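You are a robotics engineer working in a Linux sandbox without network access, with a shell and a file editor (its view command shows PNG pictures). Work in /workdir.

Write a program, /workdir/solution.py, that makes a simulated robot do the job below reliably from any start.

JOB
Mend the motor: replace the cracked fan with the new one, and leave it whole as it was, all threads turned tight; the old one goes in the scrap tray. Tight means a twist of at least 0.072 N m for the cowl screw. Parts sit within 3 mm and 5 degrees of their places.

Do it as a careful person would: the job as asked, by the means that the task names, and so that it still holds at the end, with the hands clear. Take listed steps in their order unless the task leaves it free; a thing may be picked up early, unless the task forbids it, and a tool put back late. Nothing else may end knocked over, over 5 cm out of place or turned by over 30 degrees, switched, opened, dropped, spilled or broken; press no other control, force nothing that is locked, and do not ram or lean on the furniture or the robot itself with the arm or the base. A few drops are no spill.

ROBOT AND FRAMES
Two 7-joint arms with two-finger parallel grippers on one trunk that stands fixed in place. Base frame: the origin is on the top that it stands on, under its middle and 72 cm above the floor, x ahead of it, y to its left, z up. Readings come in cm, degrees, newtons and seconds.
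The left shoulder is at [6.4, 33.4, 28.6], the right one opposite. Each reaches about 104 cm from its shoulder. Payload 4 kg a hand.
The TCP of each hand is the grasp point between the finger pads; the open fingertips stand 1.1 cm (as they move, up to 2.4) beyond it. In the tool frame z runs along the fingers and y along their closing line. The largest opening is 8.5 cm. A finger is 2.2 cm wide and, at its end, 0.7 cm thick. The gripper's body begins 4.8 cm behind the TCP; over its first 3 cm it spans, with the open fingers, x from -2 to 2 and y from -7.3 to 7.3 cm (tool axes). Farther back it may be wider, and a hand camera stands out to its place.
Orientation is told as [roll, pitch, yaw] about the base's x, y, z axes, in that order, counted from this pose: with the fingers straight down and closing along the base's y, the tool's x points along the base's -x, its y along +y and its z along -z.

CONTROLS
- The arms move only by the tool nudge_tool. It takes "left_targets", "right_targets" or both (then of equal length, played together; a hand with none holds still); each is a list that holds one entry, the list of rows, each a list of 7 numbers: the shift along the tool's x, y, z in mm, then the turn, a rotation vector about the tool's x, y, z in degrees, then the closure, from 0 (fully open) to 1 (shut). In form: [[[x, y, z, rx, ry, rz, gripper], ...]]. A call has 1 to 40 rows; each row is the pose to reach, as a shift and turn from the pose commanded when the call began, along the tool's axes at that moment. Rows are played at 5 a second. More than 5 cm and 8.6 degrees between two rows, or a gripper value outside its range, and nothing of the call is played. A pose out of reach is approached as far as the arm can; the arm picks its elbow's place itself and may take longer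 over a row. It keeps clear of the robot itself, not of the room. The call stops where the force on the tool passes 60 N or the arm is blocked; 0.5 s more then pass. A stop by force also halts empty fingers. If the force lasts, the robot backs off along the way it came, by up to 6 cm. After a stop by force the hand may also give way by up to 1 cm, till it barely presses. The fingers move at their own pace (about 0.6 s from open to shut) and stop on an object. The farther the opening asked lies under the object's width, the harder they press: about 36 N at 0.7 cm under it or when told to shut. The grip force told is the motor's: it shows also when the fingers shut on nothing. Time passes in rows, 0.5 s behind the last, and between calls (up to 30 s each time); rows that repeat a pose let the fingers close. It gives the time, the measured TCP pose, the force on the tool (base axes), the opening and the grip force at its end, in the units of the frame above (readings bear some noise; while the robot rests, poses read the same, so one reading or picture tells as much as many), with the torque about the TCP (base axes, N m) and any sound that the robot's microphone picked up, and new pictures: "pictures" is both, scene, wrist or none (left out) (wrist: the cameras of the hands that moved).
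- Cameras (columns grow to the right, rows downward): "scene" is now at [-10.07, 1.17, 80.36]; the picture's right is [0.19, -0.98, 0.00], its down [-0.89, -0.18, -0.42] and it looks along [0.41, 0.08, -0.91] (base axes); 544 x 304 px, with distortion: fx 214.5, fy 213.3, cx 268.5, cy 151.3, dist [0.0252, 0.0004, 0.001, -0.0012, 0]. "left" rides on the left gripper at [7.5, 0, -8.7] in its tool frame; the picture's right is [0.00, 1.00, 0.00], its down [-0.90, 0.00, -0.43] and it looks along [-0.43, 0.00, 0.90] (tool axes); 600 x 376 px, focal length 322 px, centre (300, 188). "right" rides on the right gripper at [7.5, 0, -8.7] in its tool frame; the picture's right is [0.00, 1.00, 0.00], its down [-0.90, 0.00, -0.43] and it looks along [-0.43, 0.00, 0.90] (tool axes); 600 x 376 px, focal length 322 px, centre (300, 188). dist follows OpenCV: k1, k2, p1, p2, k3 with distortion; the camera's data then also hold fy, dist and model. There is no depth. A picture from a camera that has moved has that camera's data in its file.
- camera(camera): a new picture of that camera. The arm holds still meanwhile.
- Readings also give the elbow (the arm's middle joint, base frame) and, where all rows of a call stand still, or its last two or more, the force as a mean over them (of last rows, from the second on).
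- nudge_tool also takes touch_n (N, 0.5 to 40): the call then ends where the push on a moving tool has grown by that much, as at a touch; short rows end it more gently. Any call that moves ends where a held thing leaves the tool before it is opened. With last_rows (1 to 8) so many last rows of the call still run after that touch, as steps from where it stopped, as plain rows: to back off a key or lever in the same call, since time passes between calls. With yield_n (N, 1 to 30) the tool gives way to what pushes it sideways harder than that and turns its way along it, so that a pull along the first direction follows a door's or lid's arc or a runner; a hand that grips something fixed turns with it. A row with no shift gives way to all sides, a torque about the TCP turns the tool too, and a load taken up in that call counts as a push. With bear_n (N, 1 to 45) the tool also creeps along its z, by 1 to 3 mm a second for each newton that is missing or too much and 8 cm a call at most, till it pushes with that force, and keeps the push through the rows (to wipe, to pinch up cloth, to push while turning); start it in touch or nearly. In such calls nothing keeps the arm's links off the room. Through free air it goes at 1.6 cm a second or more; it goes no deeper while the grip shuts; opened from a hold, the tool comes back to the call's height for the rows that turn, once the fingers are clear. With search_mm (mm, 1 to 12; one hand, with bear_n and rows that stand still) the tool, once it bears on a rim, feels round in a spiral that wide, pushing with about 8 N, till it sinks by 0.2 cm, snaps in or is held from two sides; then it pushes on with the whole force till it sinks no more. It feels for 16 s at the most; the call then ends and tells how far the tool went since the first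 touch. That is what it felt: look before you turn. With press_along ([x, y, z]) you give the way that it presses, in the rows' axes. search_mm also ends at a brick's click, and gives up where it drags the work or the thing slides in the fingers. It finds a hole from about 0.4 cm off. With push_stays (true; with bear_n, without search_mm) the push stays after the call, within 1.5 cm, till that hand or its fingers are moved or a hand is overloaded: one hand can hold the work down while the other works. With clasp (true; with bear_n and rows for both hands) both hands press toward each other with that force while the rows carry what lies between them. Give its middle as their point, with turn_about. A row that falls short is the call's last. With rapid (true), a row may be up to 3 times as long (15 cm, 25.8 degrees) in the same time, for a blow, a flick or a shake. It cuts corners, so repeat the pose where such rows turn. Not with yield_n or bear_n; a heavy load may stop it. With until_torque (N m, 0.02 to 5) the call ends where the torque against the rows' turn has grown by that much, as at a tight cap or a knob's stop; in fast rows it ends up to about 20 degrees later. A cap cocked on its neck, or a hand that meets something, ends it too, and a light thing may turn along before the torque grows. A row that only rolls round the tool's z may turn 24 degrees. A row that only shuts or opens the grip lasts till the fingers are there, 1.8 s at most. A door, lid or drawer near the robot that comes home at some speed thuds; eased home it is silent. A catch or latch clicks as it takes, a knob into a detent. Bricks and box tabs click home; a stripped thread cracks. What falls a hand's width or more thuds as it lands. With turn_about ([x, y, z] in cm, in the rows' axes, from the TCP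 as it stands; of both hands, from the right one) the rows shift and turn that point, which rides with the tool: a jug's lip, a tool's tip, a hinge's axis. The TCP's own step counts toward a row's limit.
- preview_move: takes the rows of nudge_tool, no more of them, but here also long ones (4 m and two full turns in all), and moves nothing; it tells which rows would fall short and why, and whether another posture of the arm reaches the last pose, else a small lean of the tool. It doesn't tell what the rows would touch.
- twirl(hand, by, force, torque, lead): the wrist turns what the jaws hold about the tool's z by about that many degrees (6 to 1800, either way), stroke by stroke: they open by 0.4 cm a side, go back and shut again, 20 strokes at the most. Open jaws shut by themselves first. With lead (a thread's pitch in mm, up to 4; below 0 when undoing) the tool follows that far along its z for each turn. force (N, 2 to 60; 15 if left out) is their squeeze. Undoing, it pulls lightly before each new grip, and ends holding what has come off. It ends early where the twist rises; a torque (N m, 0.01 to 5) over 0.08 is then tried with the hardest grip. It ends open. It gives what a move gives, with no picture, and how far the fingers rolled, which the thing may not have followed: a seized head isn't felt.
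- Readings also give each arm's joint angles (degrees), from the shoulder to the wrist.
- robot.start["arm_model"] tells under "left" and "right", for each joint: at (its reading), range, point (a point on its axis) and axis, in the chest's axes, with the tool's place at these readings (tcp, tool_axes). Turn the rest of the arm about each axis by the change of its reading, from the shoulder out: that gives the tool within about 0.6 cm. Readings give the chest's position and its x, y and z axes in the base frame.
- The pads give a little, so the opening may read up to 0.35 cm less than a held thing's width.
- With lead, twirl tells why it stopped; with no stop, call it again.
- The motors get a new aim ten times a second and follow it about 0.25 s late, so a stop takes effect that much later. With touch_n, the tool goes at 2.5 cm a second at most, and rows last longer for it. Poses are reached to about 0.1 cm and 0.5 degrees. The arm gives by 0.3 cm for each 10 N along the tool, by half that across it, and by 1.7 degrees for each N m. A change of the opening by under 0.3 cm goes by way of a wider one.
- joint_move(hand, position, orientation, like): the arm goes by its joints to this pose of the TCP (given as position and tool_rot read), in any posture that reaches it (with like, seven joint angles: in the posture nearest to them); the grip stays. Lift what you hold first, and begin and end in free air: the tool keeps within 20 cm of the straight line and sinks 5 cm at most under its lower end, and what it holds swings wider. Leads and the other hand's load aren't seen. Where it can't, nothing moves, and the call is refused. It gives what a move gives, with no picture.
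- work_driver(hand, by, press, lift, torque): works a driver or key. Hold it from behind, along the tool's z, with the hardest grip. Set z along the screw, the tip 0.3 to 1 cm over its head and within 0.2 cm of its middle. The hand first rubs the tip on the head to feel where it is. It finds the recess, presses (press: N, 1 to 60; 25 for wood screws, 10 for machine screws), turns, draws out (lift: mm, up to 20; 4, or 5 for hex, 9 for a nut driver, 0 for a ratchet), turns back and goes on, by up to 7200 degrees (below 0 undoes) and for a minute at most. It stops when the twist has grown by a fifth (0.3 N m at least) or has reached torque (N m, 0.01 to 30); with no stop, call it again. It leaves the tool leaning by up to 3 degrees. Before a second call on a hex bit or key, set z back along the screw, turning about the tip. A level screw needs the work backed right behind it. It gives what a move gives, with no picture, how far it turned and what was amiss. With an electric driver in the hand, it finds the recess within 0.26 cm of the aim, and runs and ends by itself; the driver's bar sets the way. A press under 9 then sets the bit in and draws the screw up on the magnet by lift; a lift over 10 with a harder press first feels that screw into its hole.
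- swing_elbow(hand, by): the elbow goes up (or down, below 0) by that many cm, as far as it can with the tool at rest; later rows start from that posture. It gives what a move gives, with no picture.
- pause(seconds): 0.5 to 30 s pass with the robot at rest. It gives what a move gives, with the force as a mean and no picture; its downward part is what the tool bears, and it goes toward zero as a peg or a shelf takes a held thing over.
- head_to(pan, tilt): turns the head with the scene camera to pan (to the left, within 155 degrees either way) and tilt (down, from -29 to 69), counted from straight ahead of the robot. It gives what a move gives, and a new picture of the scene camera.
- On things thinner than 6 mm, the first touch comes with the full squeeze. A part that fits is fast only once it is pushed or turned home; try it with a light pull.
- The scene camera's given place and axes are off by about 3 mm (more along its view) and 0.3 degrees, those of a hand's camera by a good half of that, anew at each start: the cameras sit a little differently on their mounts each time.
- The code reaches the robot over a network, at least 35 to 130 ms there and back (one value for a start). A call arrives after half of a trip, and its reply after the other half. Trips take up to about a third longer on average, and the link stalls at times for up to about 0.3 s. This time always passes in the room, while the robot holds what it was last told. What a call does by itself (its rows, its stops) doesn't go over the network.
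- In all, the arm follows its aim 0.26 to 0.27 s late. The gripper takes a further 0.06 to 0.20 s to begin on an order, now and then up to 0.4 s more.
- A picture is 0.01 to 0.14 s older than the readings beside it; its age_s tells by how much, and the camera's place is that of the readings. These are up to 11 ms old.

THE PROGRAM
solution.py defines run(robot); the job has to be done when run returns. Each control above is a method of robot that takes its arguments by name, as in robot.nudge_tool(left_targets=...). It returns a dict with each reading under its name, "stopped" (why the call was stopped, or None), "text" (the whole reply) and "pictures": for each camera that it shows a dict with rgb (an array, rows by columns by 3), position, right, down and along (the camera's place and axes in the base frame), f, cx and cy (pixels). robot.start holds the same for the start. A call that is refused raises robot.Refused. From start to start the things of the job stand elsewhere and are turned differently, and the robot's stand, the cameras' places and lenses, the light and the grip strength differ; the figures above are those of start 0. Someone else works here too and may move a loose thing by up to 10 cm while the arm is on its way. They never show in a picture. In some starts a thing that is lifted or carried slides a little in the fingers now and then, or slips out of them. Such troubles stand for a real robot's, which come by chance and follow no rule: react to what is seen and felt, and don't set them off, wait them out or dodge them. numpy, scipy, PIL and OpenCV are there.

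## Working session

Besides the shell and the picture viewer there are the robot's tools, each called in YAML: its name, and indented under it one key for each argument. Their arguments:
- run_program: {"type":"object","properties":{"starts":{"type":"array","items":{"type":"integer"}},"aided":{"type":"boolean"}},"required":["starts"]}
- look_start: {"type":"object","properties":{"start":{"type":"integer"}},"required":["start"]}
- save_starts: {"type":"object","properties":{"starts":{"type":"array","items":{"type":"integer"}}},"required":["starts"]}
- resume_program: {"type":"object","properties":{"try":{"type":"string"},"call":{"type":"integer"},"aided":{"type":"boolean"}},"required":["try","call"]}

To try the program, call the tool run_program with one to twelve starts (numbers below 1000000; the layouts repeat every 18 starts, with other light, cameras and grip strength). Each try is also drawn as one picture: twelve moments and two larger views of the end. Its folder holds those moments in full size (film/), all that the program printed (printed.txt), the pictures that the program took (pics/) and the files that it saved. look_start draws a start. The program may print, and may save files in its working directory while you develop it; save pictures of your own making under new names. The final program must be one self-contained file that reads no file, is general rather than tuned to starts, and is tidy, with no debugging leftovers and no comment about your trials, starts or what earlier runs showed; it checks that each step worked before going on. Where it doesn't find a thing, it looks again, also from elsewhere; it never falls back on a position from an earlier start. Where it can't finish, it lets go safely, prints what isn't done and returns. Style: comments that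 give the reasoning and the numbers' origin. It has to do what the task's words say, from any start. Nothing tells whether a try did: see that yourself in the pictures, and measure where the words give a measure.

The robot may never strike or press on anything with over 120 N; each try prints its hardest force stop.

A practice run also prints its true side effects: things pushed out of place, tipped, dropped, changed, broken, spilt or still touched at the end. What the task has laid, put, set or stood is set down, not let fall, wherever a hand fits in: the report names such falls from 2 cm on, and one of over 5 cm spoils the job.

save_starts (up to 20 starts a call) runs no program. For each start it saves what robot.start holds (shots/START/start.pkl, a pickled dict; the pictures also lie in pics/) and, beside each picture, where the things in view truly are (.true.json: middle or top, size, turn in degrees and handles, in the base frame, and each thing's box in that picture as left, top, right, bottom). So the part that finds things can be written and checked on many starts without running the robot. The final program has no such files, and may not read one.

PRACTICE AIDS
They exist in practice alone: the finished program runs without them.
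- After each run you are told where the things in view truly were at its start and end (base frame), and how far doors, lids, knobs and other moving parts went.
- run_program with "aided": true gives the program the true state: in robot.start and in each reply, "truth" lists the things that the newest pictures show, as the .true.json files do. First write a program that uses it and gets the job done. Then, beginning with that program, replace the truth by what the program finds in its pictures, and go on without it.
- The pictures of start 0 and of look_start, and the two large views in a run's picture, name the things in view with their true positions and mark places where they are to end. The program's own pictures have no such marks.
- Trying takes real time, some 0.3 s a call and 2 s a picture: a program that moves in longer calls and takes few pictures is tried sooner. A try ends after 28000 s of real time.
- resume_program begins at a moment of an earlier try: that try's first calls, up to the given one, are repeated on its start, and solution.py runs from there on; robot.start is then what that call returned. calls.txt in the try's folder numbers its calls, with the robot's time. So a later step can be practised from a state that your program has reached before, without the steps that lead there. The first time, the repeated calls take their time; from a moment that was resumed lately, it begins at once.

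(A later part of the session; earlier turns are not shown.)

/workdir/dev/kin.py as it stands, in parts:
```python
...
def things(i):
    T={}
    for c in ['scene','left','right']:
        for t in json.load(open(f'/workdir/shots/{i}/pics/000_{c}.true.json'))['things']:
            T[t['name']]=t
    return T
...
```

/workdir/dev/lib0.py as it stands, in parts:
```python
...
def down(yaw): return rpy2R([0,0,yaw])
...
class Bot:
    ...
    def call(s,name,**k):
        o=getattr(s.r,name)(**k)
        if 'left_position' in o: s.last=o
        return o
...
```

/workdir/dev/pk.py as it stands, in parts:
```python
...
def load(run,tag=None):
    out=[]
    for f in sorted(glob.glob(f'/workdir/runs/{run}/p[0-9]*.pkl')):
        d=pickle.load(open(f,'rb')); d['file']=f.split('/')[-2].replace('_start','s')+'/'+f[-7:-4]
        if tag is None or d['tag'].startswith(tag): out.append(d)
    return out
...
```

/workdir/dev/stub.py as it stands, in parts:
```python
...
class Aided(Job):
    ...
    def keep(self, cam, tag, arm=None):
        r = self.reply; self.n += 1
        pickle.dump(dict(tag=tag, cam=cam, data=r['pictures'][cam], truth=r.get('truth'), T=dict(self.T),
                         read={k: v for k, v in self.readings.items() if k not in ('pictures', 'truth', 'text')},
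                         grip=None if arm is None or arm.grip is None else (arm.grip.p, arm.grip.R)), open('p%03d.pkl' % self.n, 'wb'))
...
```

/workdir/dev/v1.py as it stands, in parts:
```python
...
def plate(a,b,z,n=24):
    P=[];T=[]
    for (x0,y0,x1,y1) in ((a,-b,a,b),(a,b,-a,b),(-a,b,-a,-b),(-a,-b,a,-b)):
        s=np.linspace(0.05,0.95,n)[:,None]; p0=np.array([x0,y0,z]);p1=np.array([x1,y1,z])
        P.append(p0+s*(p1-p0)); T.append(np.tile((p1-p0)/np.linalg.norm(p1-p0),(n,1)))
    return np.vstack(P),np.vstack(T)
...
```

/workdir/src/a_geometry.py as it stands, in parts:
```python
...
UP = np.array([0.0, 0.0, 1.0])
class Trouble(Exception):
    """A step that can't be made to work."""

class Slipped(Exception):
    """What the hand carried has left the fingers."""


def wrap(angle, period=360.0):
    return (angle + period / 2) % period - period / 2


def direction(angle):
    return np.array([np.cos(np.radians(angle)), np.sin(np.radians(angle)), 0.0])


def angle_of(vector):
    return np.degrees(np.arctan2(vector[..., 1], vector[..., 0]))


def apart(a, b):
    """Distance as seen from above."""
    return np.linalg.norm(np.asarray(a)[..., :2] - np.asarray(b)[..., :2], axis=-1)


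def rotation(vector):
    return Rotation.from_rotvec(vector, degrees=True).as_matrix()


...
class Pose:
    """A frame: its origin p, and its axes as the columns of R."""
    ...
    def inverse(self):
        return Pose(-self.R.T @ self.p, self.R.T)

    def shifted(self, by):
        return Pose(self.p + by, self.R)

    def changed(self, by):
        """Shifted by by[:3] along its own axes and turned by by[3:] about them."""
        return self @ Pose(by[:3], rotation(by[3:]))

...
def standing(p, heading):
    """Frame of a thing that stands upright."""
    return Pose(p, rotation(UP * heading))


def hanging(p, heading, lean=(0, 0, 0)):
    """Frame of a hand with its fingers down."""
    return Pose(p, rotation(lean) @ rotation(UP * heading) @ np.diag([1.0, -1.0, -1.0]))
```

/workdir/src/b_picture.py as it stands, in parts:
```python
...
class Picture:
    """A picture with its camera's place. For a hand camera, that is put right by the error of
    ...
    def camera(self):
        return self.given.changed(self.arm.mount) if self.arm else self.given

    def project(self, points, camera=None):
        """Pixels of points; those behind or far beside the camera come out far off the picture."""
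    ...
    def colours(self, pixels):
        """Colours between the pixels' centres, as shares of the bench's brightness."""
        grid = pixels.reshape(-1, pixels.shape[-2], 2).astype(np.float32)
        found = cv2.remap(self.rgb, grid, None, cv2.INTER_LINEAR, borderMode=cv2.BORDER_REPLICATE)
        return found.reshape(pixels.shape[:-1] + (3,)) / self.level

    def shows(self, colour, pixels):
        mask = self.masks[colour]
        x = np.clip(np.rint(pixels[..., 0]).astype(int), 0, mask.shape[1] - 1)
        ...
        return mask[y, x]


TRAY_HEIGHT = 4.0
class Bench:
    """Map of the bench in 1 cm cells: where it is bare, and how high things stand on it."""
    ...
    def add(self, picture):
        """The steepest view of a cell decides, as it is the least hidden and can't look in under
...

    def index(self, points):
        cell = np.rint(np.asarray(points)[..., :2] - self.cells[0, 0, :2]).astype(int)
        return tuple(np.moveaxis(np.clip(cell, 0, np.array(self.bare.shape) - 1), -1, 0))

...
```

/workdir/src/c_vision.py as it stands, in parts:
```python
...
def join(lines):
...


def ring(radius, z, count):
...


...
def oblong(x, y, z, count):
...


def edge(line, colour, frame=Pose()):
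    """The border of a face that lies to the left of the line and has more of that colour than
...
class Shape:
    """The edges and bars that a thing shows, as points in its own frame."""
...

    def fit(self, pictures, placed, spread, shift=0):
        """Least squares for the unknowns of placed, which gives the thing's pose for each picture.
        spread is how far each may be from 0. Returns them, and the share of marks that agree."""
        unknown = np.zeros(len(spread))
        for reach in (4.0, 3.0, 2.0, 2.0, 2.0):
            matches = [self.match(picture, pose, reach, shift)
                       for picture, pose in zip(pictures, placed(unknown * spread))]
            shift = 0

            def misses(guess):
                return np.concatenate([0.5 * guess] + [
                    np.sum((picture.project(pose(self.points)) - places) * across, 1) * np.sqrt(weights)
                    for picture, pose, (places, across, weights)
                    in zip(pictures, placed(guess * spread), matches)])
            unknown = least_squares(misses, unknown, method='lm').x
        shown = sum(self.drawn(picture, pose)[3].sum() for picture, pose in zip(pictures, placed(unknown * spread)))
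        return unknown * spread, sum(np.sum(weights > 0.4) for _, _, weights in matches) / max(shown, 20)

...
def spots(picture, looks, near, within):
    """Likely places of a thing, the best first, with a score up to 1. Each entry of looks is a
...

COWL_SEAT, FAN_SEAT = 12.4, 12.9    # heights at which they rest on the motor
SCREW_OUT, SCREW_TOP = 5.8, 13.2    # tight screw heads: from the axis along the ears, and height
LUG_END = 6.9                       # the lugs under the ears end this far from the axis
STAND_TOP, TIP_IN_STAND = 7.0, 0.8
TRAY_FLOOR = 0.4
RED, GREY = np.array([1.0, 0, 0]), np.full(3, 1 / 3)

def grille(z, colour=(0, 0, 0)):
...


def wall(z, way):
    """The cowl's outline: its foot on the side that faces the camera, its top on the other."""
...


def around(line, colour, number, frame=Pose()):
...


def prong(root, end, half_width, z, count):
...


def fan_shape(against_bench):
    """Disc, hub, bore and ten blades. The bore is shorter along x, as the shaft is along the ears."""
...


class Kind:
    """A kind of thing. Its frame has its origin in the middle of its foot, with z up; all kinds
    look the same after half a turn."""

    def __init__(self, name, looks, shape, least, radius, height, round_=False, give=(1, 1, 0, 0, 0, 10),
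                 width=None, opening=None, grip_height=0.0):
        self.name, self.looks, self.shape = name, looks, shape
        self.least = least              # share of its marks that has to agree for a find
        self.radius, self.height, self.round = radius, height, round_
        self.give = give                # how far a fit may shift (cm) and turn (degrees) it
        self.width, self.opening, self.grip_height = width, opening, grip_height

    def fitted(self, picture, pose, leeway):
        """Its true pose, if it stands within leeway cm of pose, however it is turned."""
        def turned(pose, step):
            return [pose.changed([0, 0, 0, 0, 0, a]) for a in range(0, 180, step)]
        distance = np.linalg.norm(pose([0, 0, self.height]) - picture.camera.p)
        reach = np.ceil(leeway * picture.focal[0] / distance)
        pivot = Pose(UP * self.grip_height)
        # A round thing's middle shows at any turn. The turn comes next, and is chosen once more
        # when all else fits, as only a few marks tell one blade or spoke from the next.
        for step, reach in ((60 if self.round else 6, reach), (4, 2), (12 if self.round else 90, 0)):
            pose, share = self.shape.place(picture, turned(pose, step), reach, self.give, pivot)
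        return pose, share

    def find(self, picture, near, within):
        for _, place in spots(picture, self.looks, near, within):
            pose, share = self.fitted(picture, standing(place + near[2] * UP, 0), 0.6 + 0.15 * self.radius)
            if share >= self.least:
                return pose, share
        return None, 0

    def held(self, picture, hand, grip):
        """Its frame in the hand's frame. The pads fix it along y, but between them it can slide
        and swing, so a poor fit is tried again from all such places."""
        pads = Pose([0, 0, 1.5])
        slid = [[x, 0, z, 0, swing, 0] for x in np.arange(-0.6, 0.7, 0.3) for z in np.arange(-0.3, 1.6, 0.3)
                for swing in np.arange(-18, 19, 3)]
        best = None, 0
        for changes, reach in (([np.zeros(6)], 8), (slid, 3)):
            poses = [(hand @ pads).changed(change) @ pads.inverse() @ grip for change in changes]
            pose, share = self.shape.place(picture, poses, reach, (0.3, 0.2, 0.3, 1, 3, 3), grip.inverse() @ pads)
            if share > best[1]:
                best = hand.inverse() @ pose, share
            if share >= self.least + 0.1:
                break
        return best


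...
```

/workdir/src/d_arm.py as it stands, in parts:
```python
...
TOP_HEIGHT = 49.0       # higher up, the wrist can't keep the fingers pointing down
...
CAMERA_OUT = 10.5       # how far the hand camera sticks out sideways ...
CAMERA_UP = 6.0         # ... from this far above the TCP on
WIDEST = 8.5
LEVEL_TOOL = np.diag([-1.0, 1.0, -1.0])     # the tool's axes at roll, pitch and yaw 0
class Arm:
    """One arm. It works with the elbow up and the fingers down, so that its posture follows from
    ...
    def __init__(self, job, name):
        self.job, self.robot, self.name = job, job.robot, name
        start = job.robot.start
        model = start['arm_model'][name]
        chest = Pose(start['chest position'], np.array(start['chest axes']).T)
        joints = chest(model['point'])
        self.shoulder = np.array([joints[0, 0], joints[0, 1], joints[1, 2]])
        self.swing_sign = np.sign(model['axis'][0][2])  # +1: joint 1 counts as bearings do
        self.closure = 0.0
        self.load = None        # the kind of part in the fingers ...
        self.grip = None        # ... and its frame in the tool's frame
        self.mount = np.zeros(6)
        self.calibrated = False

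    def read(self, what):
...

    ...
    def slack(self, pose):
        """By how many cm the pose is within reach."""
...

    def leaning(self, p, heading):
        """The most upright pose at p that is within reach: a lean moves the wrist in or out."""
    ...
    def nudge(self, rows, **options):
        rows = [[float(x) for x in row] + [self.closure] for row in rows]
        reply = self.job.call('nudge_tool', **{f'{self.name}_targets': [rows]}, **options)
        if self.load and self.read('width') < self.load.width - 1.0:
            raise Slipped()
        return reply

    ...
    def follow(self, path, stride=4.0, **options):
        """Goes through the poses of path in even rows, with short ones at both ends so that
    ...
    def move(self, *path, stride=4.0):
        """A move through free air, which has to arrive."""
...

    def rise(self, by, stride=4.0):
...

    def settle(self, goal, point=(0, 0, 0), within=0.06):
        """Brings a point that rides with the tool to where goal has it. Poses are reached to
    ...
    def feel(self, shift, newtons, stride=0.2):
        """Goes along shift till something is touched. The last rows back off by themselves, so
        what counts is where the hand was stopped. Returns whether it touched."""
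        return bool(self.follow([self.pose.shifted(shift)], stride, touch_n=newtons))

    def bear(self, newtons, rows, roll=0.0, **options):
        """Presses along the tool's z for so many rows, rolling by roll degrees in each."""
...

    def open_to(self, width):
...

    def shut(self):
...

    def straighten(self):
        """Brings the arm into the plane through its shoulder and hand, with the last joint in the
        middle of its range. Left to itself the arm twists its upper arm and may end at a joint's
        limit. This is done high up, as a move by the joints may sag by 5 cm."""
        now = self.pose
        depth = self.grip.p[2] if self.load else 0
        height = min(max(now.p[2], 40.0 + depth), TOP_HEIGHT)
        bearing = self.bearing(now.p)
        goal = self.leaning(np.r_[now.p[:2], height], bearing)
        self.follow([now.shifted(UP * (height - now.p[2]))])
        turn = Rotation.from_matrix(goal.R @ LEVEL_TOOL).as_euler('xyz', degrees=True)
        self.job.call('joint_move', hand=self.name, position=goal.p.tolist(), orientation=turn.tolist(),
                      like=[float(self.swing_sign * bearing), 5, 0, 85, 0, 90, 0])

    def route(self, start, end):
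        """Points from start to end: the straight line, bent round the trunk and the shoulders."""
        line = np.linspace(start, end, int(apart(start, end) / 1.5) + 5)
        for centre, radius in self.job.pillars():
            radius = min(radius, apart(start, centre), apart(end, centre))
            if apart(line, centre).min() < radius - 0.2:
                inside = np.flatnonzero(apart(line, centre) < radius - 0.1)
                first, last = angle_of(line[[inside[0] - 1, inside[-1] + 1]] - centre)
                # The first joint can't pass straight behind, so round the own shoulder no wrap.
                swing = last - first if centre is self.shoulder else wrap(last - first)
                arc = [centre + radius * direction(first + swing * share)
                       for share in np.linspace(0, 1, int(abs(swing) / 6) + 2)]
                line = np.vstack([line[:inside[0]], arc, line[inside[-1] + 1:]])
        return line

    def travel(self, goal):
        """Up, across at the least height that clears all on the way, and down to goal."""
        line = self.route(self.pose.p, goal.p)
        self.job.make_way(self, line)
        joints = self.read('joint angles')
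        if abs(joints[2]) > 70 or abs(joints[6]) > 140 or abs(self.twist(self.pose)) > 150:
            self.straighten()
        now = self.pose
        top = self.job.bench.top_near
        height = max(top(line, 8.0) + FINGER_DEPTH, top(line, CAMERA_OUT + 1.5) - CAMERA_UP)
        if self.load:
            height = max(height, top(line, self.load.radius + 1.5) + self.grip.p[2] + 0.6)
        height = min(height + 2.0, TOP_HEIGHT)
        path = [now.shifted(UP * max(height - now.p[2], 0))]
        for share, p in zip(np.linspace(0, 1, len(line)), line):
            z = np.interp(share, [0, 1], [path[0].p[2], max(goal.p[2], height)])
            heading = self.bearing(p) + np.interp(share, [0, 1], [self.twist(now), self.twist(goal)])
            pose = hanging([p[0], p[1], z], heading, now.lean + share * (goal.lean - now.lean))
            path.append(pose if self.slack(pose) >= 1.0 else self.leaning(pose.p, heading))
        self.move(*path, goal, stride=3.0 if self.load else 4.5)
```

View /workdir/v/a.png

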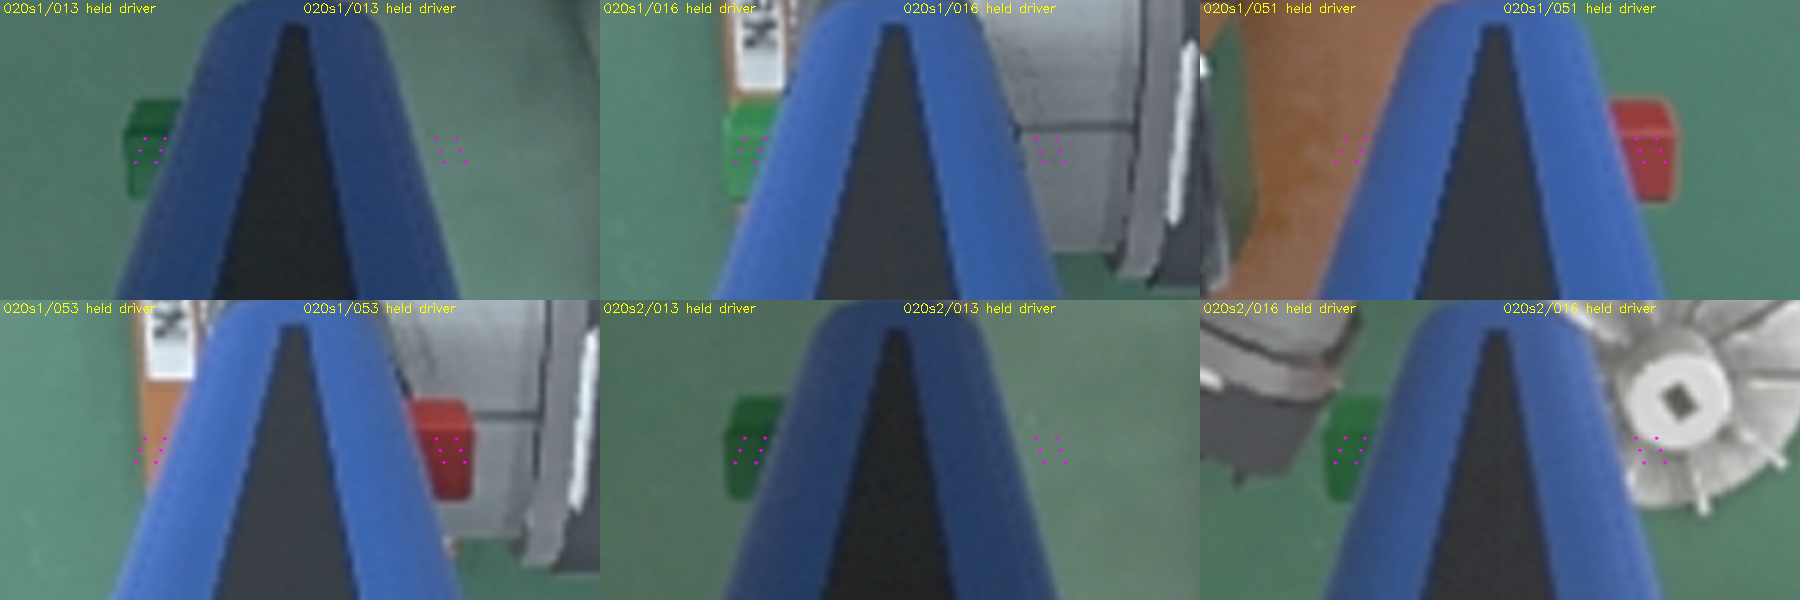

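```bash
cd /workdir && python3 - <<'E'
s=open('src/c_vision.py').read()
s=s[:s.index('class Kind:')]
s+='''class Kind:
    """A kind of thing. Its frame has its origin in the middle of its foot, with z up. All kinds
    look the same after half a turn."""

    def __init__(self, name, looks, shape, least, radius, height, foot=0.0, round_=True,
                 give=(1, 1, 0, 0, 0, 10), seat=None, width=None, opening=None, grip_height=0.0):
        self.name, self.looks, self.shape = name, looks, shape
        self.least = least      # share of its marks that must agree; wrong fits stay below it
        self.radius, self.height, self.round = radius, height, round_
        self.foot, self.seat = foot, seat   # the height of its origin off the motor, and on it
        self.give = give        # how far a fit off the motor may shift (cm) and turn it (degrees)
        self.width, self.opening, self.grip_height = width, opening, grip_height

    def fitted(self, picture, poses, leeway, give):
        """Its pose if it is within leeway cm of one of poses, however it is turned, or None."""
        distance = np.linalg.norm(poses[0]([0, 0, self.height]) - picture.camera.p)
        # A round thing's middle shows at any turn. The turn comes next, and is chosen once more
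        # when all else fits, as only a few marks tell one blade or spoke from the next.
        for step, reach in ((180 if self.round else 6, np.ceil(leeway * picture.focal[0] / distance)),
                            (4, 2), (12 if self.round else 90, 0)):
            turned = [pose.changed([0, 0, 0, 0, 0, a]) for pose in poses for a in range(0, 180, step)]
            pose, share = self.shape.place(picture, turned, reach, give, Pose(UP * self.grip_height))
            poses = [pose]
        return pose if share >= self.least else None

    def find(self, picture, near, within):
        """Its pose if it stands upright within so many cm of near, or None."""
        for _, place in spots(picture, self.looks, near, within):
            # The colours tell its middle to about a seventh of its size.
            pose = self.fitted(picture, [standing(place + self.foot * UP, 0)], 0.6 + 0.2 * self.radius, self.give)
            if pose:
                return pose
        return None

    def on_motor(self, picture, motor):
        """Its pose if it is on the motor, be it home or lying askew on top, or None."""
        seat, give = motor.shifted(UP * self.seat), (0.5, 0.5, 0.5, 4, 4, 10)
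        askew = [seat.changed([0, 0, z, x, y, 0]) for z in (0.7, 1.5, 2.3) for x in (-10, 0, 10) for y in (-10, 0, 10)]
        return self.fitted(picture, [seat], 0.5, give) or self.fitted(picture, askew, 1.5, give)

    def held(self, picture, hand, grip):
        """Its frame in the hand's frame, or None. The pads fix it along y, but between them it can
        slide and swing, so a poor fit is tried again from all such places."""
        pads = Pose([0, 0, 1.5])
        slid = [[x, 0, z, 0, swing, 0] for x in np.arange(-0.6, 0.7, 0.3) for z in np.arange(-0.3, 1.6, 0.3)
                for swing in np.arange(-18, 19, 3)]
        best, most = None, self.least
        for changes, reach in (([np.zeros(6)], 8), (slid, 3)):
            poses = [(hand @ pads).changed(change) @ pads.inverse() @ grip for change in changes]
            pose, share = self.shape.place(picture, poses, reach, (0.3, 0.2, 0.3, 1, 3, 3), grip.inverse() @ pads)
            if share >= most:
                best, most = hand.inverse() @ pose, share
            if most >= self.least + 0.15:
                break
        return best


# The motor is known by its plate and by its cowl's grille high above that. x runs along the ears.
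MOTOR = Kind('motor', [('orange', 1.2, 0, 8), ('green', 0, 10, 14), ('dark', 15.8, 0, 4.2)],
             Shape(edge(oblong(8.475, 7.475, 1.2, 30), RED), grille(15.8, (0, 0, 1))),
             least=0.55, radius=7.0, height=17.0)
# Cowl and fans are held by the knob or hub, with the fingertips 0.2 cm short of grille or blades.
COWL = Kind('cowl', [('dark', 2.5, 0, 4.5), ('not green', 4.6, 0, 1.2), ('not dark', 2.5, 6.5, 8),
                     ('green', 0, 7.5, 9)],
            Shape(grille(3.35), wall(0.2, 1), wall(3.16, -1),
                  *around(prong(4.9, 6.72, 0.96, 0.3, 4), (0, -1, 0), 2)),
            least=0.45, radius=6.8, height=4.6, seat=12.4, width=2.8, opening=4.6, grip_height=6.0)
FAN = dict(radius=3.7, height=2.2, seat=12.9, width=2.4, opening=4.2, grip_height=3.7)
NEW_FAN = Kind('new fan', [('white', 0.6, 0, 3.4), ('not white', 0, 4.2, 5.5), ('green', 0, 4.2, 5.5)],
               fan_shape(RED), least=0.6, **FAN)
OLD_FAN = Kind('cracked fan', [('orange', 0.6, 0, 3.4), ('not orange', 0, 4.2, 5.5)],
               fan_shape((1, -1, 0)), least=0.4, **FAN)
# The driver's origin is its bit's tip. Black pads face along x, a white cross is on top, and the
# way bar runs along y. In its stand it may lean by 2 degrees.
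PAD = Pose((2.124, 0, 15.71), rotation([0, 90, 0]))
DRIVER = Kind('driver', [('blue', 12.5, 0, 2), ('blue', 17, 0, 2), ('blue', 22, 0, 2), ('not blue', 17, 3.5, 6),
                         ('green', 0, 10, 14)],
              Shape(*around(oblong(3.225, 1.29, 0, 14), (0, 0, -1), 2, PAD),
                    *around(prong(0.11, 0.5, 0.11, 21.9, 2), RED, 4)),
              least=0.7, radius=3.2, height=21.9, foot=0.8, round_=False, give=(1, 1, 0.1, 1.5, 1.5, 10),
              width=4.2, opening=6.6, grip_height=18.6)
TRAY = Kind('scrap tray', [('red', 3, 0, 8), ('not red', 3, 9.5, 12)],
            Shape(edge(oblong(8, 7, TRAY_HEIGHT, 16), (1, -1, 0))),
            least=0.75, radius=7.0, height=TRAY_HEIGHT, round_=False)
FAN_IN_TRAY = [('orange', 1.0, 0, 3.4), ('red', TRAY_FLOOR, 4.2, 5.0)]
STAND_HOLE = Shape(edge(ring(0.47, STAND_TOP, 24), -GREY))


def way_bar(picture, driver):
    """Whether the driver is set to drive in, and on which side (1 or -1 along its y) the bar
    sticks out. It drives in with the green end pushed in, and then the red end shows."""
    ends = driver([[[0, side * y, z] for y in (2.8, 3.0) for z in (9.8, 10.1, 10.4)] for side in (1, -1)])
    red, green, blue = np.log(np.median(picture.colours(picture.project(ends)), 1) + 0.04).T
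    # 2 log G - log R - log B is over 1.05 on the green end and under 0.7 on the bench;
    # log R - log G is over 0.75 on the red end and under 0.5 on the orange plate.
    for drives_in, tint, least in ((False, 2 * green - red - blue, 0.85), (True, red - green, 0.62)):
        if tint.max() > least:
            return drives_in, 1 - 2 * tint.argmax()
    raise Trouble("the driver's way bar can't be made out")
'''
s=s.replace('''COWL_SEAT, FAN_SEAT = 12.4, 12.9    # heights at which they rest on the motor
''','').replace("STAND_TOP, TIP_IN_STAND = 7.0, 0.8\nTRAY_FLOOR = 0.4\n","STAND_TOP, TRAY_FLOOR = 7.0, 0.4\n")
open('src/c_vision.py','w').write(s)

s=open('src/d_arm.py').read()
s=s.replace("            raise Slipped()","            raise Slipped(self)")
s=s.replace('''        """Goes along shift till something is touched. The last rows back off by themselves, so
        what counts is where the hand was stopped. Returns whether it touched."""''','''        """Goes along shift in short rows till something is touched. Returns whether it was."""''')
old=s[s.index("    def straighten(self):"):s.index("    def route(")]
new='''    def straighten(self):
        """Brings the arm into the plane through its shoulder and hand, with the last joint in the
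        middle of its range. Left to itself the arm twists its upper arm and may end at a joint's
        limit. This is done high up, as a move by the joints may sag by 5 cm."""
        now = self.pose
        height = min(max(now.p[2], 40.0 + (self.grip.p[2] if self.load else 0)), TOP_HEIGHT)
        self.follow([now.shifted(UP * (height - now.p[2]))])
        bearing = self.bearing(now.p)
        # Close to the shoulder the joints may find no way; further out they do.
        for out in (0, 6, 12):
            goal = self.leaning(np.r_[now.p[:2], height] + out * direction(bearing), bearing)
            turn = Rotation.from_matrix(goal.R @ LEVEL_TOOL).as_euler('xyz', degrees=True)
            try:
                self.job.call('joint_move', hand=self.name, position=goal.p.tolist(), orientation=turn.tolist(),
                              like=[float(self.swing_sign * bearing), 5, 0, 85, 0, 90, 0])
                return
            except self.robot.Refused:
                continue

'''
s=s.replace(old,new)
s=s.replace('''        line = self.route(self.pose.p, goal.p)
        self.job.make_way(self, line)
        joints = self.read('joint angles')
        if abs(joints[2]) > 70 or abs(joints[6]) > 140 or abs(self.twist(self.pose)) > 150:
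            self.straighten()
        now = self.pose
''','''        self.job.make_way(self, self.route(self.pose.p, goal.p))
        joints = np.abs(self.read('joint angles'))
        # Joints 3 and 7 end at 175 degrees. A load is swung about only where it has to be.
        if joints[2] > (110 if self.load else 60) or max(joints[6], abs(self.twist(self.pose))) > 150:
            self.straighten()
        now = self.pose
        line = self.route(now.p, goal.p)
''')
open('src/d_arm.py','w').write(s)
E
cat > src/e_job.py <<'E'


# ---------------------------------------------------------------------- finding and handling

def is_home(pose, seat):
    """Whether a part sits where it belongs. The job allows 0.3 cm and 5 degrees."""
    miss = seat.inverse() @ pose
    return (np.linalg.norm(miss.p) < 0.3 and np.linalg.norm(miss.lean) < 4
            and abs(wrap(miss.heading, 180)) < 4)


class Workplace:
    """The robot at its bench: what it knows of the things there, and how it handles them."""

    def __init__(self, robot):
        self.robot, self.readings = robot, robot.start
        self.arms = [Arm(self, 'left'), Arm(self, 'right')]
        self.trunk = np.array(robot.start['chest position'])
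        self.bench = Bench()
        self.pictures = []
        self.where = {}         # kind: its pose as last seen or left
        self.making_way = False

    def call(self, control, **arguments):
        reply = getattr(self.robot, control)(**arguments)
        if 'left_position' in reply:
            self.readings = reply
        return reply

    @property
    def motor(self):
        return self.where[MOTOR]

    def note(self, kind, pose):
        self.where[kind] = pose
        self.bench.things[kind.name] = (pose.p, kind.radius, pose.p[2] + kind.height)

    def other(self, arm):
        return self.arms[arm is self.arms[0]]

    # Choosing hands and headings.

    def pillars(self):
        """Trunk and shoulders, with the distance that a passing hand and its camera keep."""
        return [(self.trunk, 16.0)] + [(arm.shoulder, 16.0) for arm in self.arms]

    def discomfort(self, arm, poses):
        """How awkward poses of about one height are: for the last joint, for the reach, and for
        the room that the camera and the gripper's sides have."""
        heights, z = self.bench.heights(), poses[0].p[2]
        lens_room, side_room = self.bench.room(heights > z + CAMERA_UP - 1), self.bench.room(heights > z + 3)
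        costs = []
        for pose in poses:
            cost = (arm.twist(pose) / 100) ** 4 + max(0, 2.0 - arm.slack(pose)) + np.linalg.norm(pose.lean) / 8
            lens, sides = pose([CAMERA_OUT - 2, 0, 0]), pose([[0, 5, 0], [0, -5, 0]])
            for centre, _ in self.pillars():
                cost += max(0, 13.0 - apart(lens, centre)) + max(0, 14.0 - apart(pose.p, centre))
            cost += max(0, 7.0 - lens_room[self.bench.index(lens)])
            costs.append(cost + max(0, 4.0 - side_room[self.bench.index(sides)].min()))
        return np.array(costs)

    def best(self, arm, poses):
        return poses[self.discomfort(arm, poses).argmin()]

    def easiest(self, arm, p):
        return self.best(arm, [arm.leaning(p, heading) for heading in range(0, 360, 15)])

    def hand_for(self, *places, fine=True):
        """The arm that is most at ease at all these places of the TCP. Fine work goes to the one
        whose camera is calibrated, unless that is much worse off."""
        def cost(arm):
            total = -(3.0 if fine else 0.6) * arm.calibrated
            for p in places:
                total += self.discomfort(arm, [self.easiest(arm, p)])[0]
                # Reaching past the trunk brings the forearm close to it.
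                total += max(0, 12.0 - apart(np.linspace(arm.shoulder, p, 30), self.trunk).min())
            return total
        return min(self.arms, key=cost)

    def make_way(self, worker, line):
        """Moves the other arm aside if it is near the worker's way, best to where it is out of the
        way of all the work. It isn't parked toward the bench's back, where the wall is."""
        idle = self.other(worker)

        def distance(p, places):
            lanes = np.linspace(worker.shoulder, places, 10).reshape(-1, 3)
            return apart(np.linspace(idle.shoulder, p, 7)[3:, None], lanes).min()
        now = idle.pose.p
        # Two hands with their cameras need 21 cm between them; 26 leaves a margin.
        if self.making_way or distance(now, line) > 26:
            return
        work = np.vstack([line] + [place for place, _, _ in self.bench.things.values()])
        back = self.bench.back(self.where[MOTOR].p if MOTOR in self.where else line[-1])
        places = [np.r_[(idle.shoulder + 27 * direction(a))[:2], 42.0] for a in range(-150, 151, 10)]
        places = [p for p in places if (p - idle.shoulder) @ back < 3 and apart(p, self.trunk) > 22]
        place = max(places, key=lambda p: min(distance(p, line), 30) + 0.5 * min(distance(p, work), 34)
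                    - 0.03 * apart(p, now))
        if distance(place, line) > distance(now, line) + 2:
            self.making_way = True
            try:
                idle.travel(hanging(place, idle.bearing(place)))
            finally:
                self.making_way = False

    # Looking.

    def look(self, arm):
        picture = Picture(self.call('camera', camera=arm.name)['pictures'][arm.name], arm)
        self.pictures.append(picture)
        if not arm.load:
            self.bench.add(picture)
        return picture

    def look_round(self):
        """Three pictures of the head's camera, which together cover the bench."""
        pictures = [Picture(self.call('head_to', pan=pan, tilt=65)['pictures']['scene']) for pan in (60, -60, 0)]
        for picture in pictures:
            self.bench.add(picture)
        return pictures

    def look_down(self, arm, place, height):
        """A picture from above place. What the hand holds hides the picture's lower part, so a
        laden hand stands back by 4 cm."""
        pose = self.easiest(arm, np.r_[place[:2], height])
        if arm.load:
            pose = arm.leaning(pose([-4, 0, 0]), pose.heading)
        arm.travel(pose)
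        return self.look(arm)

    def within_reach(self, arm, p):
        return 15 < apart(p, arm.shoulder) < 76 and apart(p, self.trunk) > 12

    def outlooks(self, arm, last):
        """Pictures to search in, from ever more places: the newest ones, the head's, and then the
        hand's from high over the bench, beginning where the thing was last."""
        yield self.pictures[-3:]
        yield self.look_round()
        places = self.bench.cells[::22, ::22][self.bench.bare[::22, ::22]]
        places = [p for p in [last, *sorted(places, key=lambda p: apart(p, last))]
                  if any(self.within_reach(hand, p) for hand in ([arm] if arm else self.arms))]
        for place in places[:7]:
            yield [self.look_down(arm or self.hand_for(place + 42 * UP, fine=False), place, 42.0)]

    def locate(self, kind, arm=None):
        """Looks closely at the likeliest places till the thing is found."""
        tried = []

        def guesses():
            if kind in self.where:
                yield self.where[kind].p
            last = self.where.get(kind) or self.where.get(MOTOR) or self.arms[0].pose
            for pictures in self.outlooks(arm, last.p * [1, 1, 0]):
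                found = [spot for picture in pictures for spot in spots(picture, kind.looks, self.trunk, 105)]
                found = [p for _, p in sorted(found, key=lambda spot: -spot[0])
                         if any(self.within_reach(hand, p) for hand in self.arms)]
                for _ in range(2):
                    yield from [p for p in found if all(apart(p, q) > 5 for q in tried)][:1]
        for place in guesses():
            tried.append(place)
            height = max(kind.height + 20, 28 if kind is TRAY else 0)
            picture = self.look_down(arm or self.hand_for(np.r_[place[:2], kind.height], fine=False), place, height)
            pose = self.sight(kind, picture, place, 14)
            if pose:
                return self.note(kind, pose)
        raise Trouble(f'the {kind.name} is nowhere to be seen')

    def sight(self, kind, picture, near, within):
        """The thing's pose if the picture shows it near there, on the motor or off it."""
        if kind.seat and apart(near, self.motor.p) < 5:
            pose, seat = kind.on_motor(picture, self.motor), self.motor.shifted(UP * kind.seat)
            if pose:
                # The seat is known better than one picture can tell it.
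                return seat if is_home(pose, seat) else pose
        return kind.find(picture, near, within)

    def calibrate(self, arm):
        """Fits the motor's place and the error of the camera's mount together. An error of the
        mount turns with the hand while the motor stays, and two heights tell a shift from a
        tilt, so six views give both to about 0.03 cm."""
        motor = self.motor
        pictures = []
        for height, twist in ((45, 0), (45, 120), (31, 120), (31, 0), (31, -120), (45, -120)):
            arm.travel(arm.leaning(motor.p + UP * height, arm.bearing(motor.p) + twist))
            pictures.append(self.look(arm))
        # A first fit that knows nothing of the mount is a few pixels off in the other views.
        seen = [MOTOR.fitted(picture, [motor], 1.0, MOTOR.give) for picture in pictures]
        pictures = [picture for picture, pose in zip(pictures, seen) if pose]
        if len(pictures) < 4:
            raise Trouble("the motor can't be measured")
        motor = standing(np.median([pose.p for pose in seen if pose], 0), motor.heading)

        def placed(change):
            return [picture.given @ picture.given.changed(change[:6]).inverse() @ motor.changed(change[6:])
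                    for picture in pictures]
        # The mount is off by about 0.17 cm and 0.17 degrees.
        change, _ = MOTOR.shape.fit(pictures, placed, np.array([0.17] * 6 + [1, 1, 0, 0, 0, 3]))
        arm.mount, arm.calibrated = change[:6], True
        self.note(MOTOR, motor.changed(change[6:]))

    # Taking and setting down.

    def grasp(self, arm, kind):
        """The hand's pose for holding the thing. The fingers close along the driver's bar and
        along the cowl's ears, so that the camera sees a pad, or both screws."""
        thing = self.where[kind]
        p = thing([0, 0, kind.grip_height])
        headings = thing.heading + np.array({COWL: (90, 270), DRIVER: (0, 180)}.get(kind, range(0, 360, 18)))
        poses = [hanging(p, heading, thing.lean) for heading in headings]
        if arm.slack(poses[0]) < 1.0:
            poses = [arm.leaning(p, heading) for heading in headings]
        return self.best(arm, poses)

    def approach(self, arm, kind):
        """Goes to 5 cm over the thing until a picture from there shows it just as expected, as
        it may have been moved meanwhile. Returns the pose for holding it."""
        above = UP * (max(kind.height - kind.grip_height, 0) + 5.0)
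        for _ in range(6):
            planned = self.grasp(arm, kind)
            arm.closure = 1 - kind.opening / WIDEST
            arm.travel(planned.shifted(above))
            expected = self.where[kind]
            seen = self.sight(kind, self.look(arm), expected.p, 8)
            if not seen:
                self.locate(kind, arm)
                continue
            turn = wrap(seen.heading - expected.heading, 180)
            self.note(kind, seen)
            if apart(seen([0, 0, kind.grip_height]), planned.p) < 1.0 and abs(turn) < 10:
                lean = planned.lean + seen.lean - expected.lean
                grasp = hanging(seen([0, 0, kind.grip_height]), planned.heading + turn, lean)
                arm.settle(grasp.shifted(above), within=0.1)
                return grasp
        raise Trouble(f"the {kind.name} doesn't stay where it is seen")

    def take(self, arm, kind):
        """Grips the thing and lifts it clear of what it stood on or in."""
        for _ in range(4):
            grasp = self.approach(arm, kind)
            thing = self.where[kind]
            if not arm.feel(grasp.p - arm.pose.p, 8.0, 0.5):
                arm.settle(grasp)
                if abs(arm.shut() - kind.width) < 0.4:
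                    break
            arm.open_to(kind.opening + 1.0)
            arm.rise(6.0, 2.0)
        else:
            raise Trouble(f"the {kind.name} can't be gripped")
        arm.load, arm.grip = kind, arm.pose.inverse() @ thing
        # Nothing here weighs over 3 N, so 12 N mean that it is still fastened.
        axis = thing.R[:, 2]
        if arm.feel(axis * 2.0, 12.0, 0.4):
            arm.move(grasp, stride=0.3)
            self.release(arm, thing)
            raise Stuck(f"the {kind.name} doesn't come off")
        del self.bench.things[kind.name]
        arm.move(arm.pose.shifted(axis * (8.0 if kind is DRIVER else 3.0)), stride=2.0)
        return self.check_grip(arm)

    def check_grip(self, arm):
        """Measures where the load is in the fingers now, as it may have slid."""
        picture = self.look(arm)
        arm.grip = arm.load.held(picture, arm.pose, arm.grip) or arm.grip
        return picture

    def release(self, arm, pose):
        kind = arm.load
        arm.open_to(kind.opening)
        self.note(kind, pose)
        arm.rise(9.0 if kind is DRIVER else 6.0)

    def holding(self, arm, place, headings):
        """The easiest way to have the load upright at place: the load's pose."""
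        hand = self.best(arm, [standing(place, heading) @ arm.grip.inverse() for heading in headings])
        return hand @ arm.grip

    def bring(self, arm, pose, above):
        """Carries the load to so many cm over pose, and makes sure of its place in the hand."""
        arm.travel(pose.shifted(UP * above) @ arm.grip.inverse())
        return self.check_grip(arm)

    def aim(self, arm, pose, above):
        arm.settle(pose.shifted(UP * above) @ arm.grip.inverse(), arm.grip.p)

    def set_down(self, arm, place):
        """Lowers the load till it stands at place. If it meets something before, it is kept.
        Returns whether it was set down."""
        kind = arm.load
        pose = self.holding(arm, place, range(0, 360, 15))
        # At the end of its reach the hand has to lean, and the load lands on its rim first.
        lean = arm.leaning((pose @ arm.grip.inverse()).p, 0).lean
        place = place + UP * kind.radius * np.sin(np.radians(np.linalg.norm(lean)))
        pose = Pose(place, rotation(lean) @ pose.R)
        above = TRAY_HEIGHT + 1.5
        self.bring(arm, pose, above)
        self.aim(arm, pose, above)
        if not arm.feel(-UP * (above - 1.0), 4.0, 0.5):
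            arm.feel(-UP * 2.0, 4.0)
        reached = arm.pose @ arm.grip
        if reached.p[2] > place[2] + 0.8:
            arm.rise(6.0, 2.0)
            return False
        self.release(arm, standing(np.r_[reached.p[:2], 0], reached.heading))
        return True

    def insert(self, arm, seat, above):
        """Lowers the load, which has been brought so many cm over its seat, till it is home. Where
        it is held up, the hand feels round for the way in, or else measures and aims anew."""
        def short():
            return arm.pose(arm.grip.p)[2] - seat.p[2]
        for _ in range(4):
            self.aim(arm, seat, above)
            arm.feel(-UP * (above + 0.5), 4.0)
            if short() > 0.25:
                # The driver runs from a push of 7 N on, its own 3 N included.
                arm.bear(3.0 if arm.load is DRIVER else 6.0, 5, search_mm=3)
                arm.feel(-UP * (short() + 0.5), 4.0)
            if short() <= 0.25:
                return self.release(arm, seat)
            arm.rise(above - short(), 0.5)
            self.check_grip(arm)
        raise Trouble(f"the {arm.load.name} doesn't go home")

    def free_spot(self, arm):
        """A bare place near the motor where the arm is at ease, with room for the cowl (6.8 cm
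        from its middle to its ears' ends) and for the hand over it."""
        bench = self.bench
        room, tall = bench.room(~bench.bare), bench.room(bench.heights() > 10)
        reach = apart(bench.cells, arm.shoulder)
        score = 5 * np.minimum(room, 8.5) + 1.5 * np.minimum(tall, 11) - 0.3 * apart(bench.cells, self.motor.p)
        score -= 0.3 * np.maximum(np.abs(arm.bearing(bench.cells)) - 100, 0)
        score -= 3 * (np.maximum(25 - reach, 0) + np.maximum(reach - 62, 0))
        score -= 3 * np.maximum(19 - apart(bench.cells, self.trunk), 0)
        score -= 3 * np.maximum(22 - apart(bench.cells, self.other(arm).shoulder), 0)
        return bench.cells[np.unravel_index(score.argmax(), score.shape)]

    def after_slip(self, arm):
        """The load has left the fingers. It is looked for under the place where that was noticed."""
        kind, fallen = arm.load, arm.pose @ arm.grip
        print(f'The {kind.name} slipped out of the fingers; picking it up again.')
        z = kind.seat if kind.seat and apart(fallen.p, self.motor.p) < 5 else kind.foot
        self.release(arm, standing(np.r_[fallen.p[:2], z], fallen.heading))
        self.locate(kind, arm)


# ------------------------------------------------------------------------------------- the job

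class Job(Workplace):
    """The screws are only undone till they are free. They stay in the cowl's ears and travel with
    it, so they can't get lost and are back over their holes when the cowl is."""

    def survey(self):
        self.pictures = [Picture(self.robot.start['pictures']['scene'])]
        self.bench.add(self.pictures[0])
        self.pictures += self.look_round()[:2]
        self.locate(MOTOR)
        for side in (1, -1):    # the terminal box is on one of these sides
            self.bench.things[f'box {side}'] = (self.motor([0, 7 * side, 0]), 5.0, 13.0)
        driver = max((spot for picture in self.pictures for spot in spots(picture, DRIVER.looks, self.motor.p, 60)),
                     key=lambda spot: spot[0], default=(0, self.motor.p))[1]
        self.calibrate(self.hand_for(self.motor.p + UP * 17, driver + UP * 19))
        # Nothing is taken apart before all that is needed has been seen.
        views = self.pictures[-6:]
        for kind in (DRIVER, NEW_FAN, TRAY):
            pose = next(filter(None, (kind.find(picture, self.motor.p, 60) for picture in views)), None)
            if pose:
                self.note(kind, pose)
            else:
                self.locate(kind)
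        for kind in (COWL, OLD_FAN):
            self.note(kind, self.motor.shifted(UP * kind.seat))

    # The driver.

    def take_driver(self):
        screws = self.motor([[SCREW_OUT, 0, 32], [-SCREW_OUT, 0, 32]])
        arm = self.hand_for(self.where[DRIVER]([0, 0, DRIVER.grip_height]), *screws)
        picture = self.take(arm, DRIVER)
        self.find_stand(picture, self.where[DRIVER]([0, 0, STAND_TOP - DRIVER.foot]), self.where[DRIVER].heading)
        return arm, picture

    def find_stand(self, picture, near, heading):
        """The stand's hole leaves the bit only 0.15 cm of play, so it is measured whenever the
        bit hangs over it. The driver goes back turned as it was."""
        hole, share = STAND_HOLE.place(picture, [Pose(near * [1, 1, 0])], 25, (1, 1, 0, 0, 0, 0))
        self.stand = standing((hole.p if share > 0.7 else near * [1, 1, 0]) + UP * DRIVER.foot, heading)
        self.bench.things['stand'] = (self.stand.p, 6.2, STAND_TOP)

    def stow_driver(self, arm):
        # From 10 cm up the bit doesn't hide the hole.
        self.find_stand(self.bring(arm, self.stand, 10.0), self.stand.p, self.stand.heading)
        self.insert(arm, self.stand, STAND_TOP + 0.2)
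        if not DRIVER.find(self.look(arm), self.stand.p, 2):
            raise Trouble("the driver doesn't stand in its stand")

    def set_way(self, arm, picture, inward):
        """The hand that holds the driver can't reach its bar, and the other hand has no room
        there. So the bar's end is pushed against the end of a lug, which is as high as the bar
        when the bit's tip is 1.8 cm over the bench."""
        for attempt in range(4):
            drives_in, end = way_bar(picture, arm.pose @ arm.grip)
            if drives_in == inward:
                return
            if attempt == 3:
                raise Trouble("the driver's way bar doesn't go over")
            # The bar sticks out to 3.2 cm from the axis and has 1 cm to go; it starts 0.8 cm off.
            outward = [side * self.motor.R[:, 0] for side in (1, -1)]
            starts = [standing(self.motor.p + out * (LUG_END + 4.0) + UP * 1.8, angle_of(-out * end) - 90)
                      for out in outward]
            choice = self.discomfort(arm, [start @ arm.grip.inverse() for start in starts]).argmin()
            self.bring(arm, starts[choice], 1.5)
            self.aim(arm, starts[choice], 0.0)
            arm.feel(-outward[choice] * 1.9, 9.0)
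            arm.move(starts[choice].shifted(UP * 0.5) @ arm.grip.inverse())
            picture = self.check_grip(arm)

    def tip_height(self, arm):
        return arm.pose(arm.grip.p)[2]

    def onto_screw(self, arm, side, top):
        """Sets the bit into the screw's recess with a push too light to start the driver. The
        bit finds the recess from 0.26 cm off."""
        pose = self.holding(arm, self.motor([side * SCREW_OUT, 0, top]), self.motor.heading + np.arange(0, 360, 30))
        self.bring(arm, pose, 3.6)
        self.aim(arm, pose, 0.6)
        arm.bear(6.0, 5)

    def off_screw(self, arm):
        arm.bear(1.0, 3)
        arm.rise(1.0, 0.25)
        arm.rise(4.0)

    def undo(self, arm, side):
        """A push of 12 N runs the driver. The screw rises by 0.4 cm and then turns on the spot."""
        start = None
        for _ in range(3):
            self.onto_screw(arm, side, SCREW_TOP)
            arm.bear(12.0, 3)
            start = min(start or np.inf, self.tip_height(arm))
            arm.bear(12.0, 30)
            height = self.tip_height(arm)
            self.off_screw(arm)
            if height > min(start + 0.25, SCREW_TOP + 0.3):
                return
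        raise Trouble("a cowl screw doesn't come undone")

    def tighten(self, arm, side):
        """Runs the screw in till the twist is 0.15 N m, twice the 0.072 asked, and stops before
        the bit cams out. Only rows that turn are watched for a twist, so they roll a little.
        A second run, which has to stop at once, and the head's height prove that it is tight."""
        for _ in range(3):
            self.onto_screw(arm, side, SCREW_TOP + 0.5)
            stops = [arm.bear(12.0, rows, 0.2, until_torque=0.15)['stopped'] for rows in (40, 20)]
            tight = 'torque' in (stops[1] or '') and self.tip_height(arm) < SCREW_TOP + 0.15
            self.off_screw(arm)
            if tight:
                return
        raise Trouble("a cowl screw doesn't get tight")

    # The steps. Each can be begun anew after a slip.

    def loosen_screws(self):
        arm, picture = self.take_driver()
        self.set_way(arm, picture, inward=False)
        for side in (1, -1):
            self.undo(arm, side)
        self.stow_driver(arm)

    def remove_cowl(self):
        if apart(self.where[COWL].p, self.motor.p) > 14:
            return      # it has slipped onto the bench, and may as well stay there
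        arm = self.hand_for(self.motor.p + UP * 17)
        self.look_down(arm, self.free_spot(arm), 26.0)
        try:
            self.take(arm, COWL)
        except Stuck:
            self.loosen_screws()
            self.take(arm, COWL)
        self.put_aside(arm)

    def put_aside(self, arm):
        for _ in range(3):
            spot = self.free_spot(arm)
            if self.set_down(arm, spot):
                return
            self.bench.bare[apart(self.bench.cells, spot) < 5] = False
        raise Trouble('there is no free place on the bench')

    def scrap_old_fan(self):
        for _ in range(3):
            arm = self.hand_for(self.where[OLD_FAN]([0, 0, 4]), self.where[TRAY].p + UP * 4, fine=False)
            self.take(arm, OLD_FAN)
            for _ in range(3):
                self.locate(TRAY, arm)
                if self.set_down(arm, self.where[TRAY].p + UP * TRAY_FLOOR):
                    break
            else:
                raise Trouble("the cracked fan doesn't go into the tray")
            if any(score > 0.3 for score, _ in spots(self.look(arm), FAN_IN_TRAY, self.where[OLD_FAN].p, 4)):
                return
        raise Trouble("the cracked fan isn't seen in the tray")

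    def mount(self, kind, above):
        """Puts a part on the motor, either way round, from so many cm over its seat."""
        for _ in range(3):
            arm = self.hand_for(self.motor.p + UP * 17, self.where[kind]([0, 0, kind.grip_height]))
            self.take(arm, kind)
            seat = self.holding(arm, self.motor.p + UP * kind.seat, self.motor.heading + np.array([0, 180]))
            self.bring(arm, seat, above)
            self.insert(arm, seat, above)
            seen = self.sight(kind, self.look(arm), seat.p, 8)
            if seen and is_home(seen, seat):
                return
            self.note(kind, seen or seat)
        raise Trouble(f"the {kind.name} doesn't sit right")

    def fit_new_fan(self):
        self.mount(NEW_FAN, 2.7)    # 0.5 cm over the shaft's end

    def refit_cowl(self):
        self.mount(COWL, 3.8)       # the screws' tips pass over the fan's hub

    def tighten_screws(self):
        arm, picture = self.take_driver()
        self.set_way(arm, picture, inward=True)
        for side in (1, -1):
            self.tighten(arm, side)
        self.set_way(arm, self.check_grip(arm), inward=False)      # as it was found
        self.stow_driver(arm)
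        seen = self.sight(COWL, self.look_down(arm, self.motor.p, 28.0), self.motor.p, 5)
        if not (seen and is_home(seen, self.motor.shifted(UP * COWL.seat))):
            raise Trouble("the cowl doesn't sit right")

    def persist(self, step):
        for _ in range(5):
            try:
                return step()
            except Slipped as slip:
                self.after_slip(slip.args[0])
        raise Trouble('the part keeps slipping out of the fingers')

    def let_go(self):
        """Puts away what a hand still holds. Failing that, it is let go where it touches down."""
        for arm in self.arms:
            try:
                if arm.load:
                    arm.follow([arm.pose.shifted(UP * 5)], 1.0)
                    (self.stow_driver if arm.load is DRIVER else self.put_aside)(arm)
            except (Trouble, Slipped, self.robot.Refused):
                if arm.load:
                    depth, opening = arm.pose(arm.grip.p)[2], arm.load.opening
                    arm.load = None
                    arm.feel(-UP * (depth + 0.5), 4.0, 0.5)
                    arm.open_to(opening)
            arm.follow([arm.pose.shifted(UP * np.clip(35 - arm.pose.p[2], 0, 12))], 2.0)
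E
cat > src/f_run.py <<'E'


def run(robot):
    job = Job(robot)
    steps = [('find the motor, the driver, the new fan and the tray', job.survey),
             ('undo the cowl screws', job.loosen_screws),
             ('take the cowl off', job.remove_cowl),
             ('put the cracked fan in the scrap tray', job.scrap_old_fan),
             ('fit the new fan', job.fit_new_fan),
             ('put the cowl back', job.refit_cowl),
             ('tighten the cowl screws and put the driver back', job.tighten_screws)]
    for number, (_, step) in enumerate(steps):
        try:
            job.persist(step)
        except (Trouble, Slipped, robot.Refused) as trouble:
            print(f'Stopped: {trouble}. Not done:', '; '.join(name for name, _ in steps[number:]))
            job.let_go()
            return
    print('The motor is mended, and the cracked fan is in the scrap tray.')
E
python3 - <<'E'
s=open('/workdir/src/a_geometry.py').read()
s=s.replace('''class Slipped(Exception):
    """What the hand carried has left the fingers."""
''','''class Stuck(Trouble):
    """A part that should be loose doesn't come off."""


class Slipped(Exception):
    """What an arm carried has left its fingers."""

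    def __init__(self, arm):
        super().__init__(f'the {arm.load.name} slipped out of the fingers')
        self.arm = arm
''')
open('/workdir/src/a_geometry.py','w').write(s)
s=open('/workdir/src/e_job.py').read()
s=s.replace("slip.args[0]","slip.arm")
open('/workdir/src/e_job.py','w').write(s)
s=open('/workdir/src/b_picture.py').read()
s=s.replace('''    def index(self, points):''','''    def back(self, front):
        """The way across the bench toward its back, given a place near its front edge."""
        bare = self.cells[self.bare & (apart(self.cells, front) < 45)]
        middle, (length, width), angle = cv2.minAreaRect(bare[:, :2].astype(np.float32))
        across = direction(angle + 90 * (length > width))
        return across * np.sign((np.r_[middle, 0] - front) @ across)

    def index(self, points):''')
open('/workdir/src/b_picture.py','w').write(s)
E
```

```text
(no output)
```

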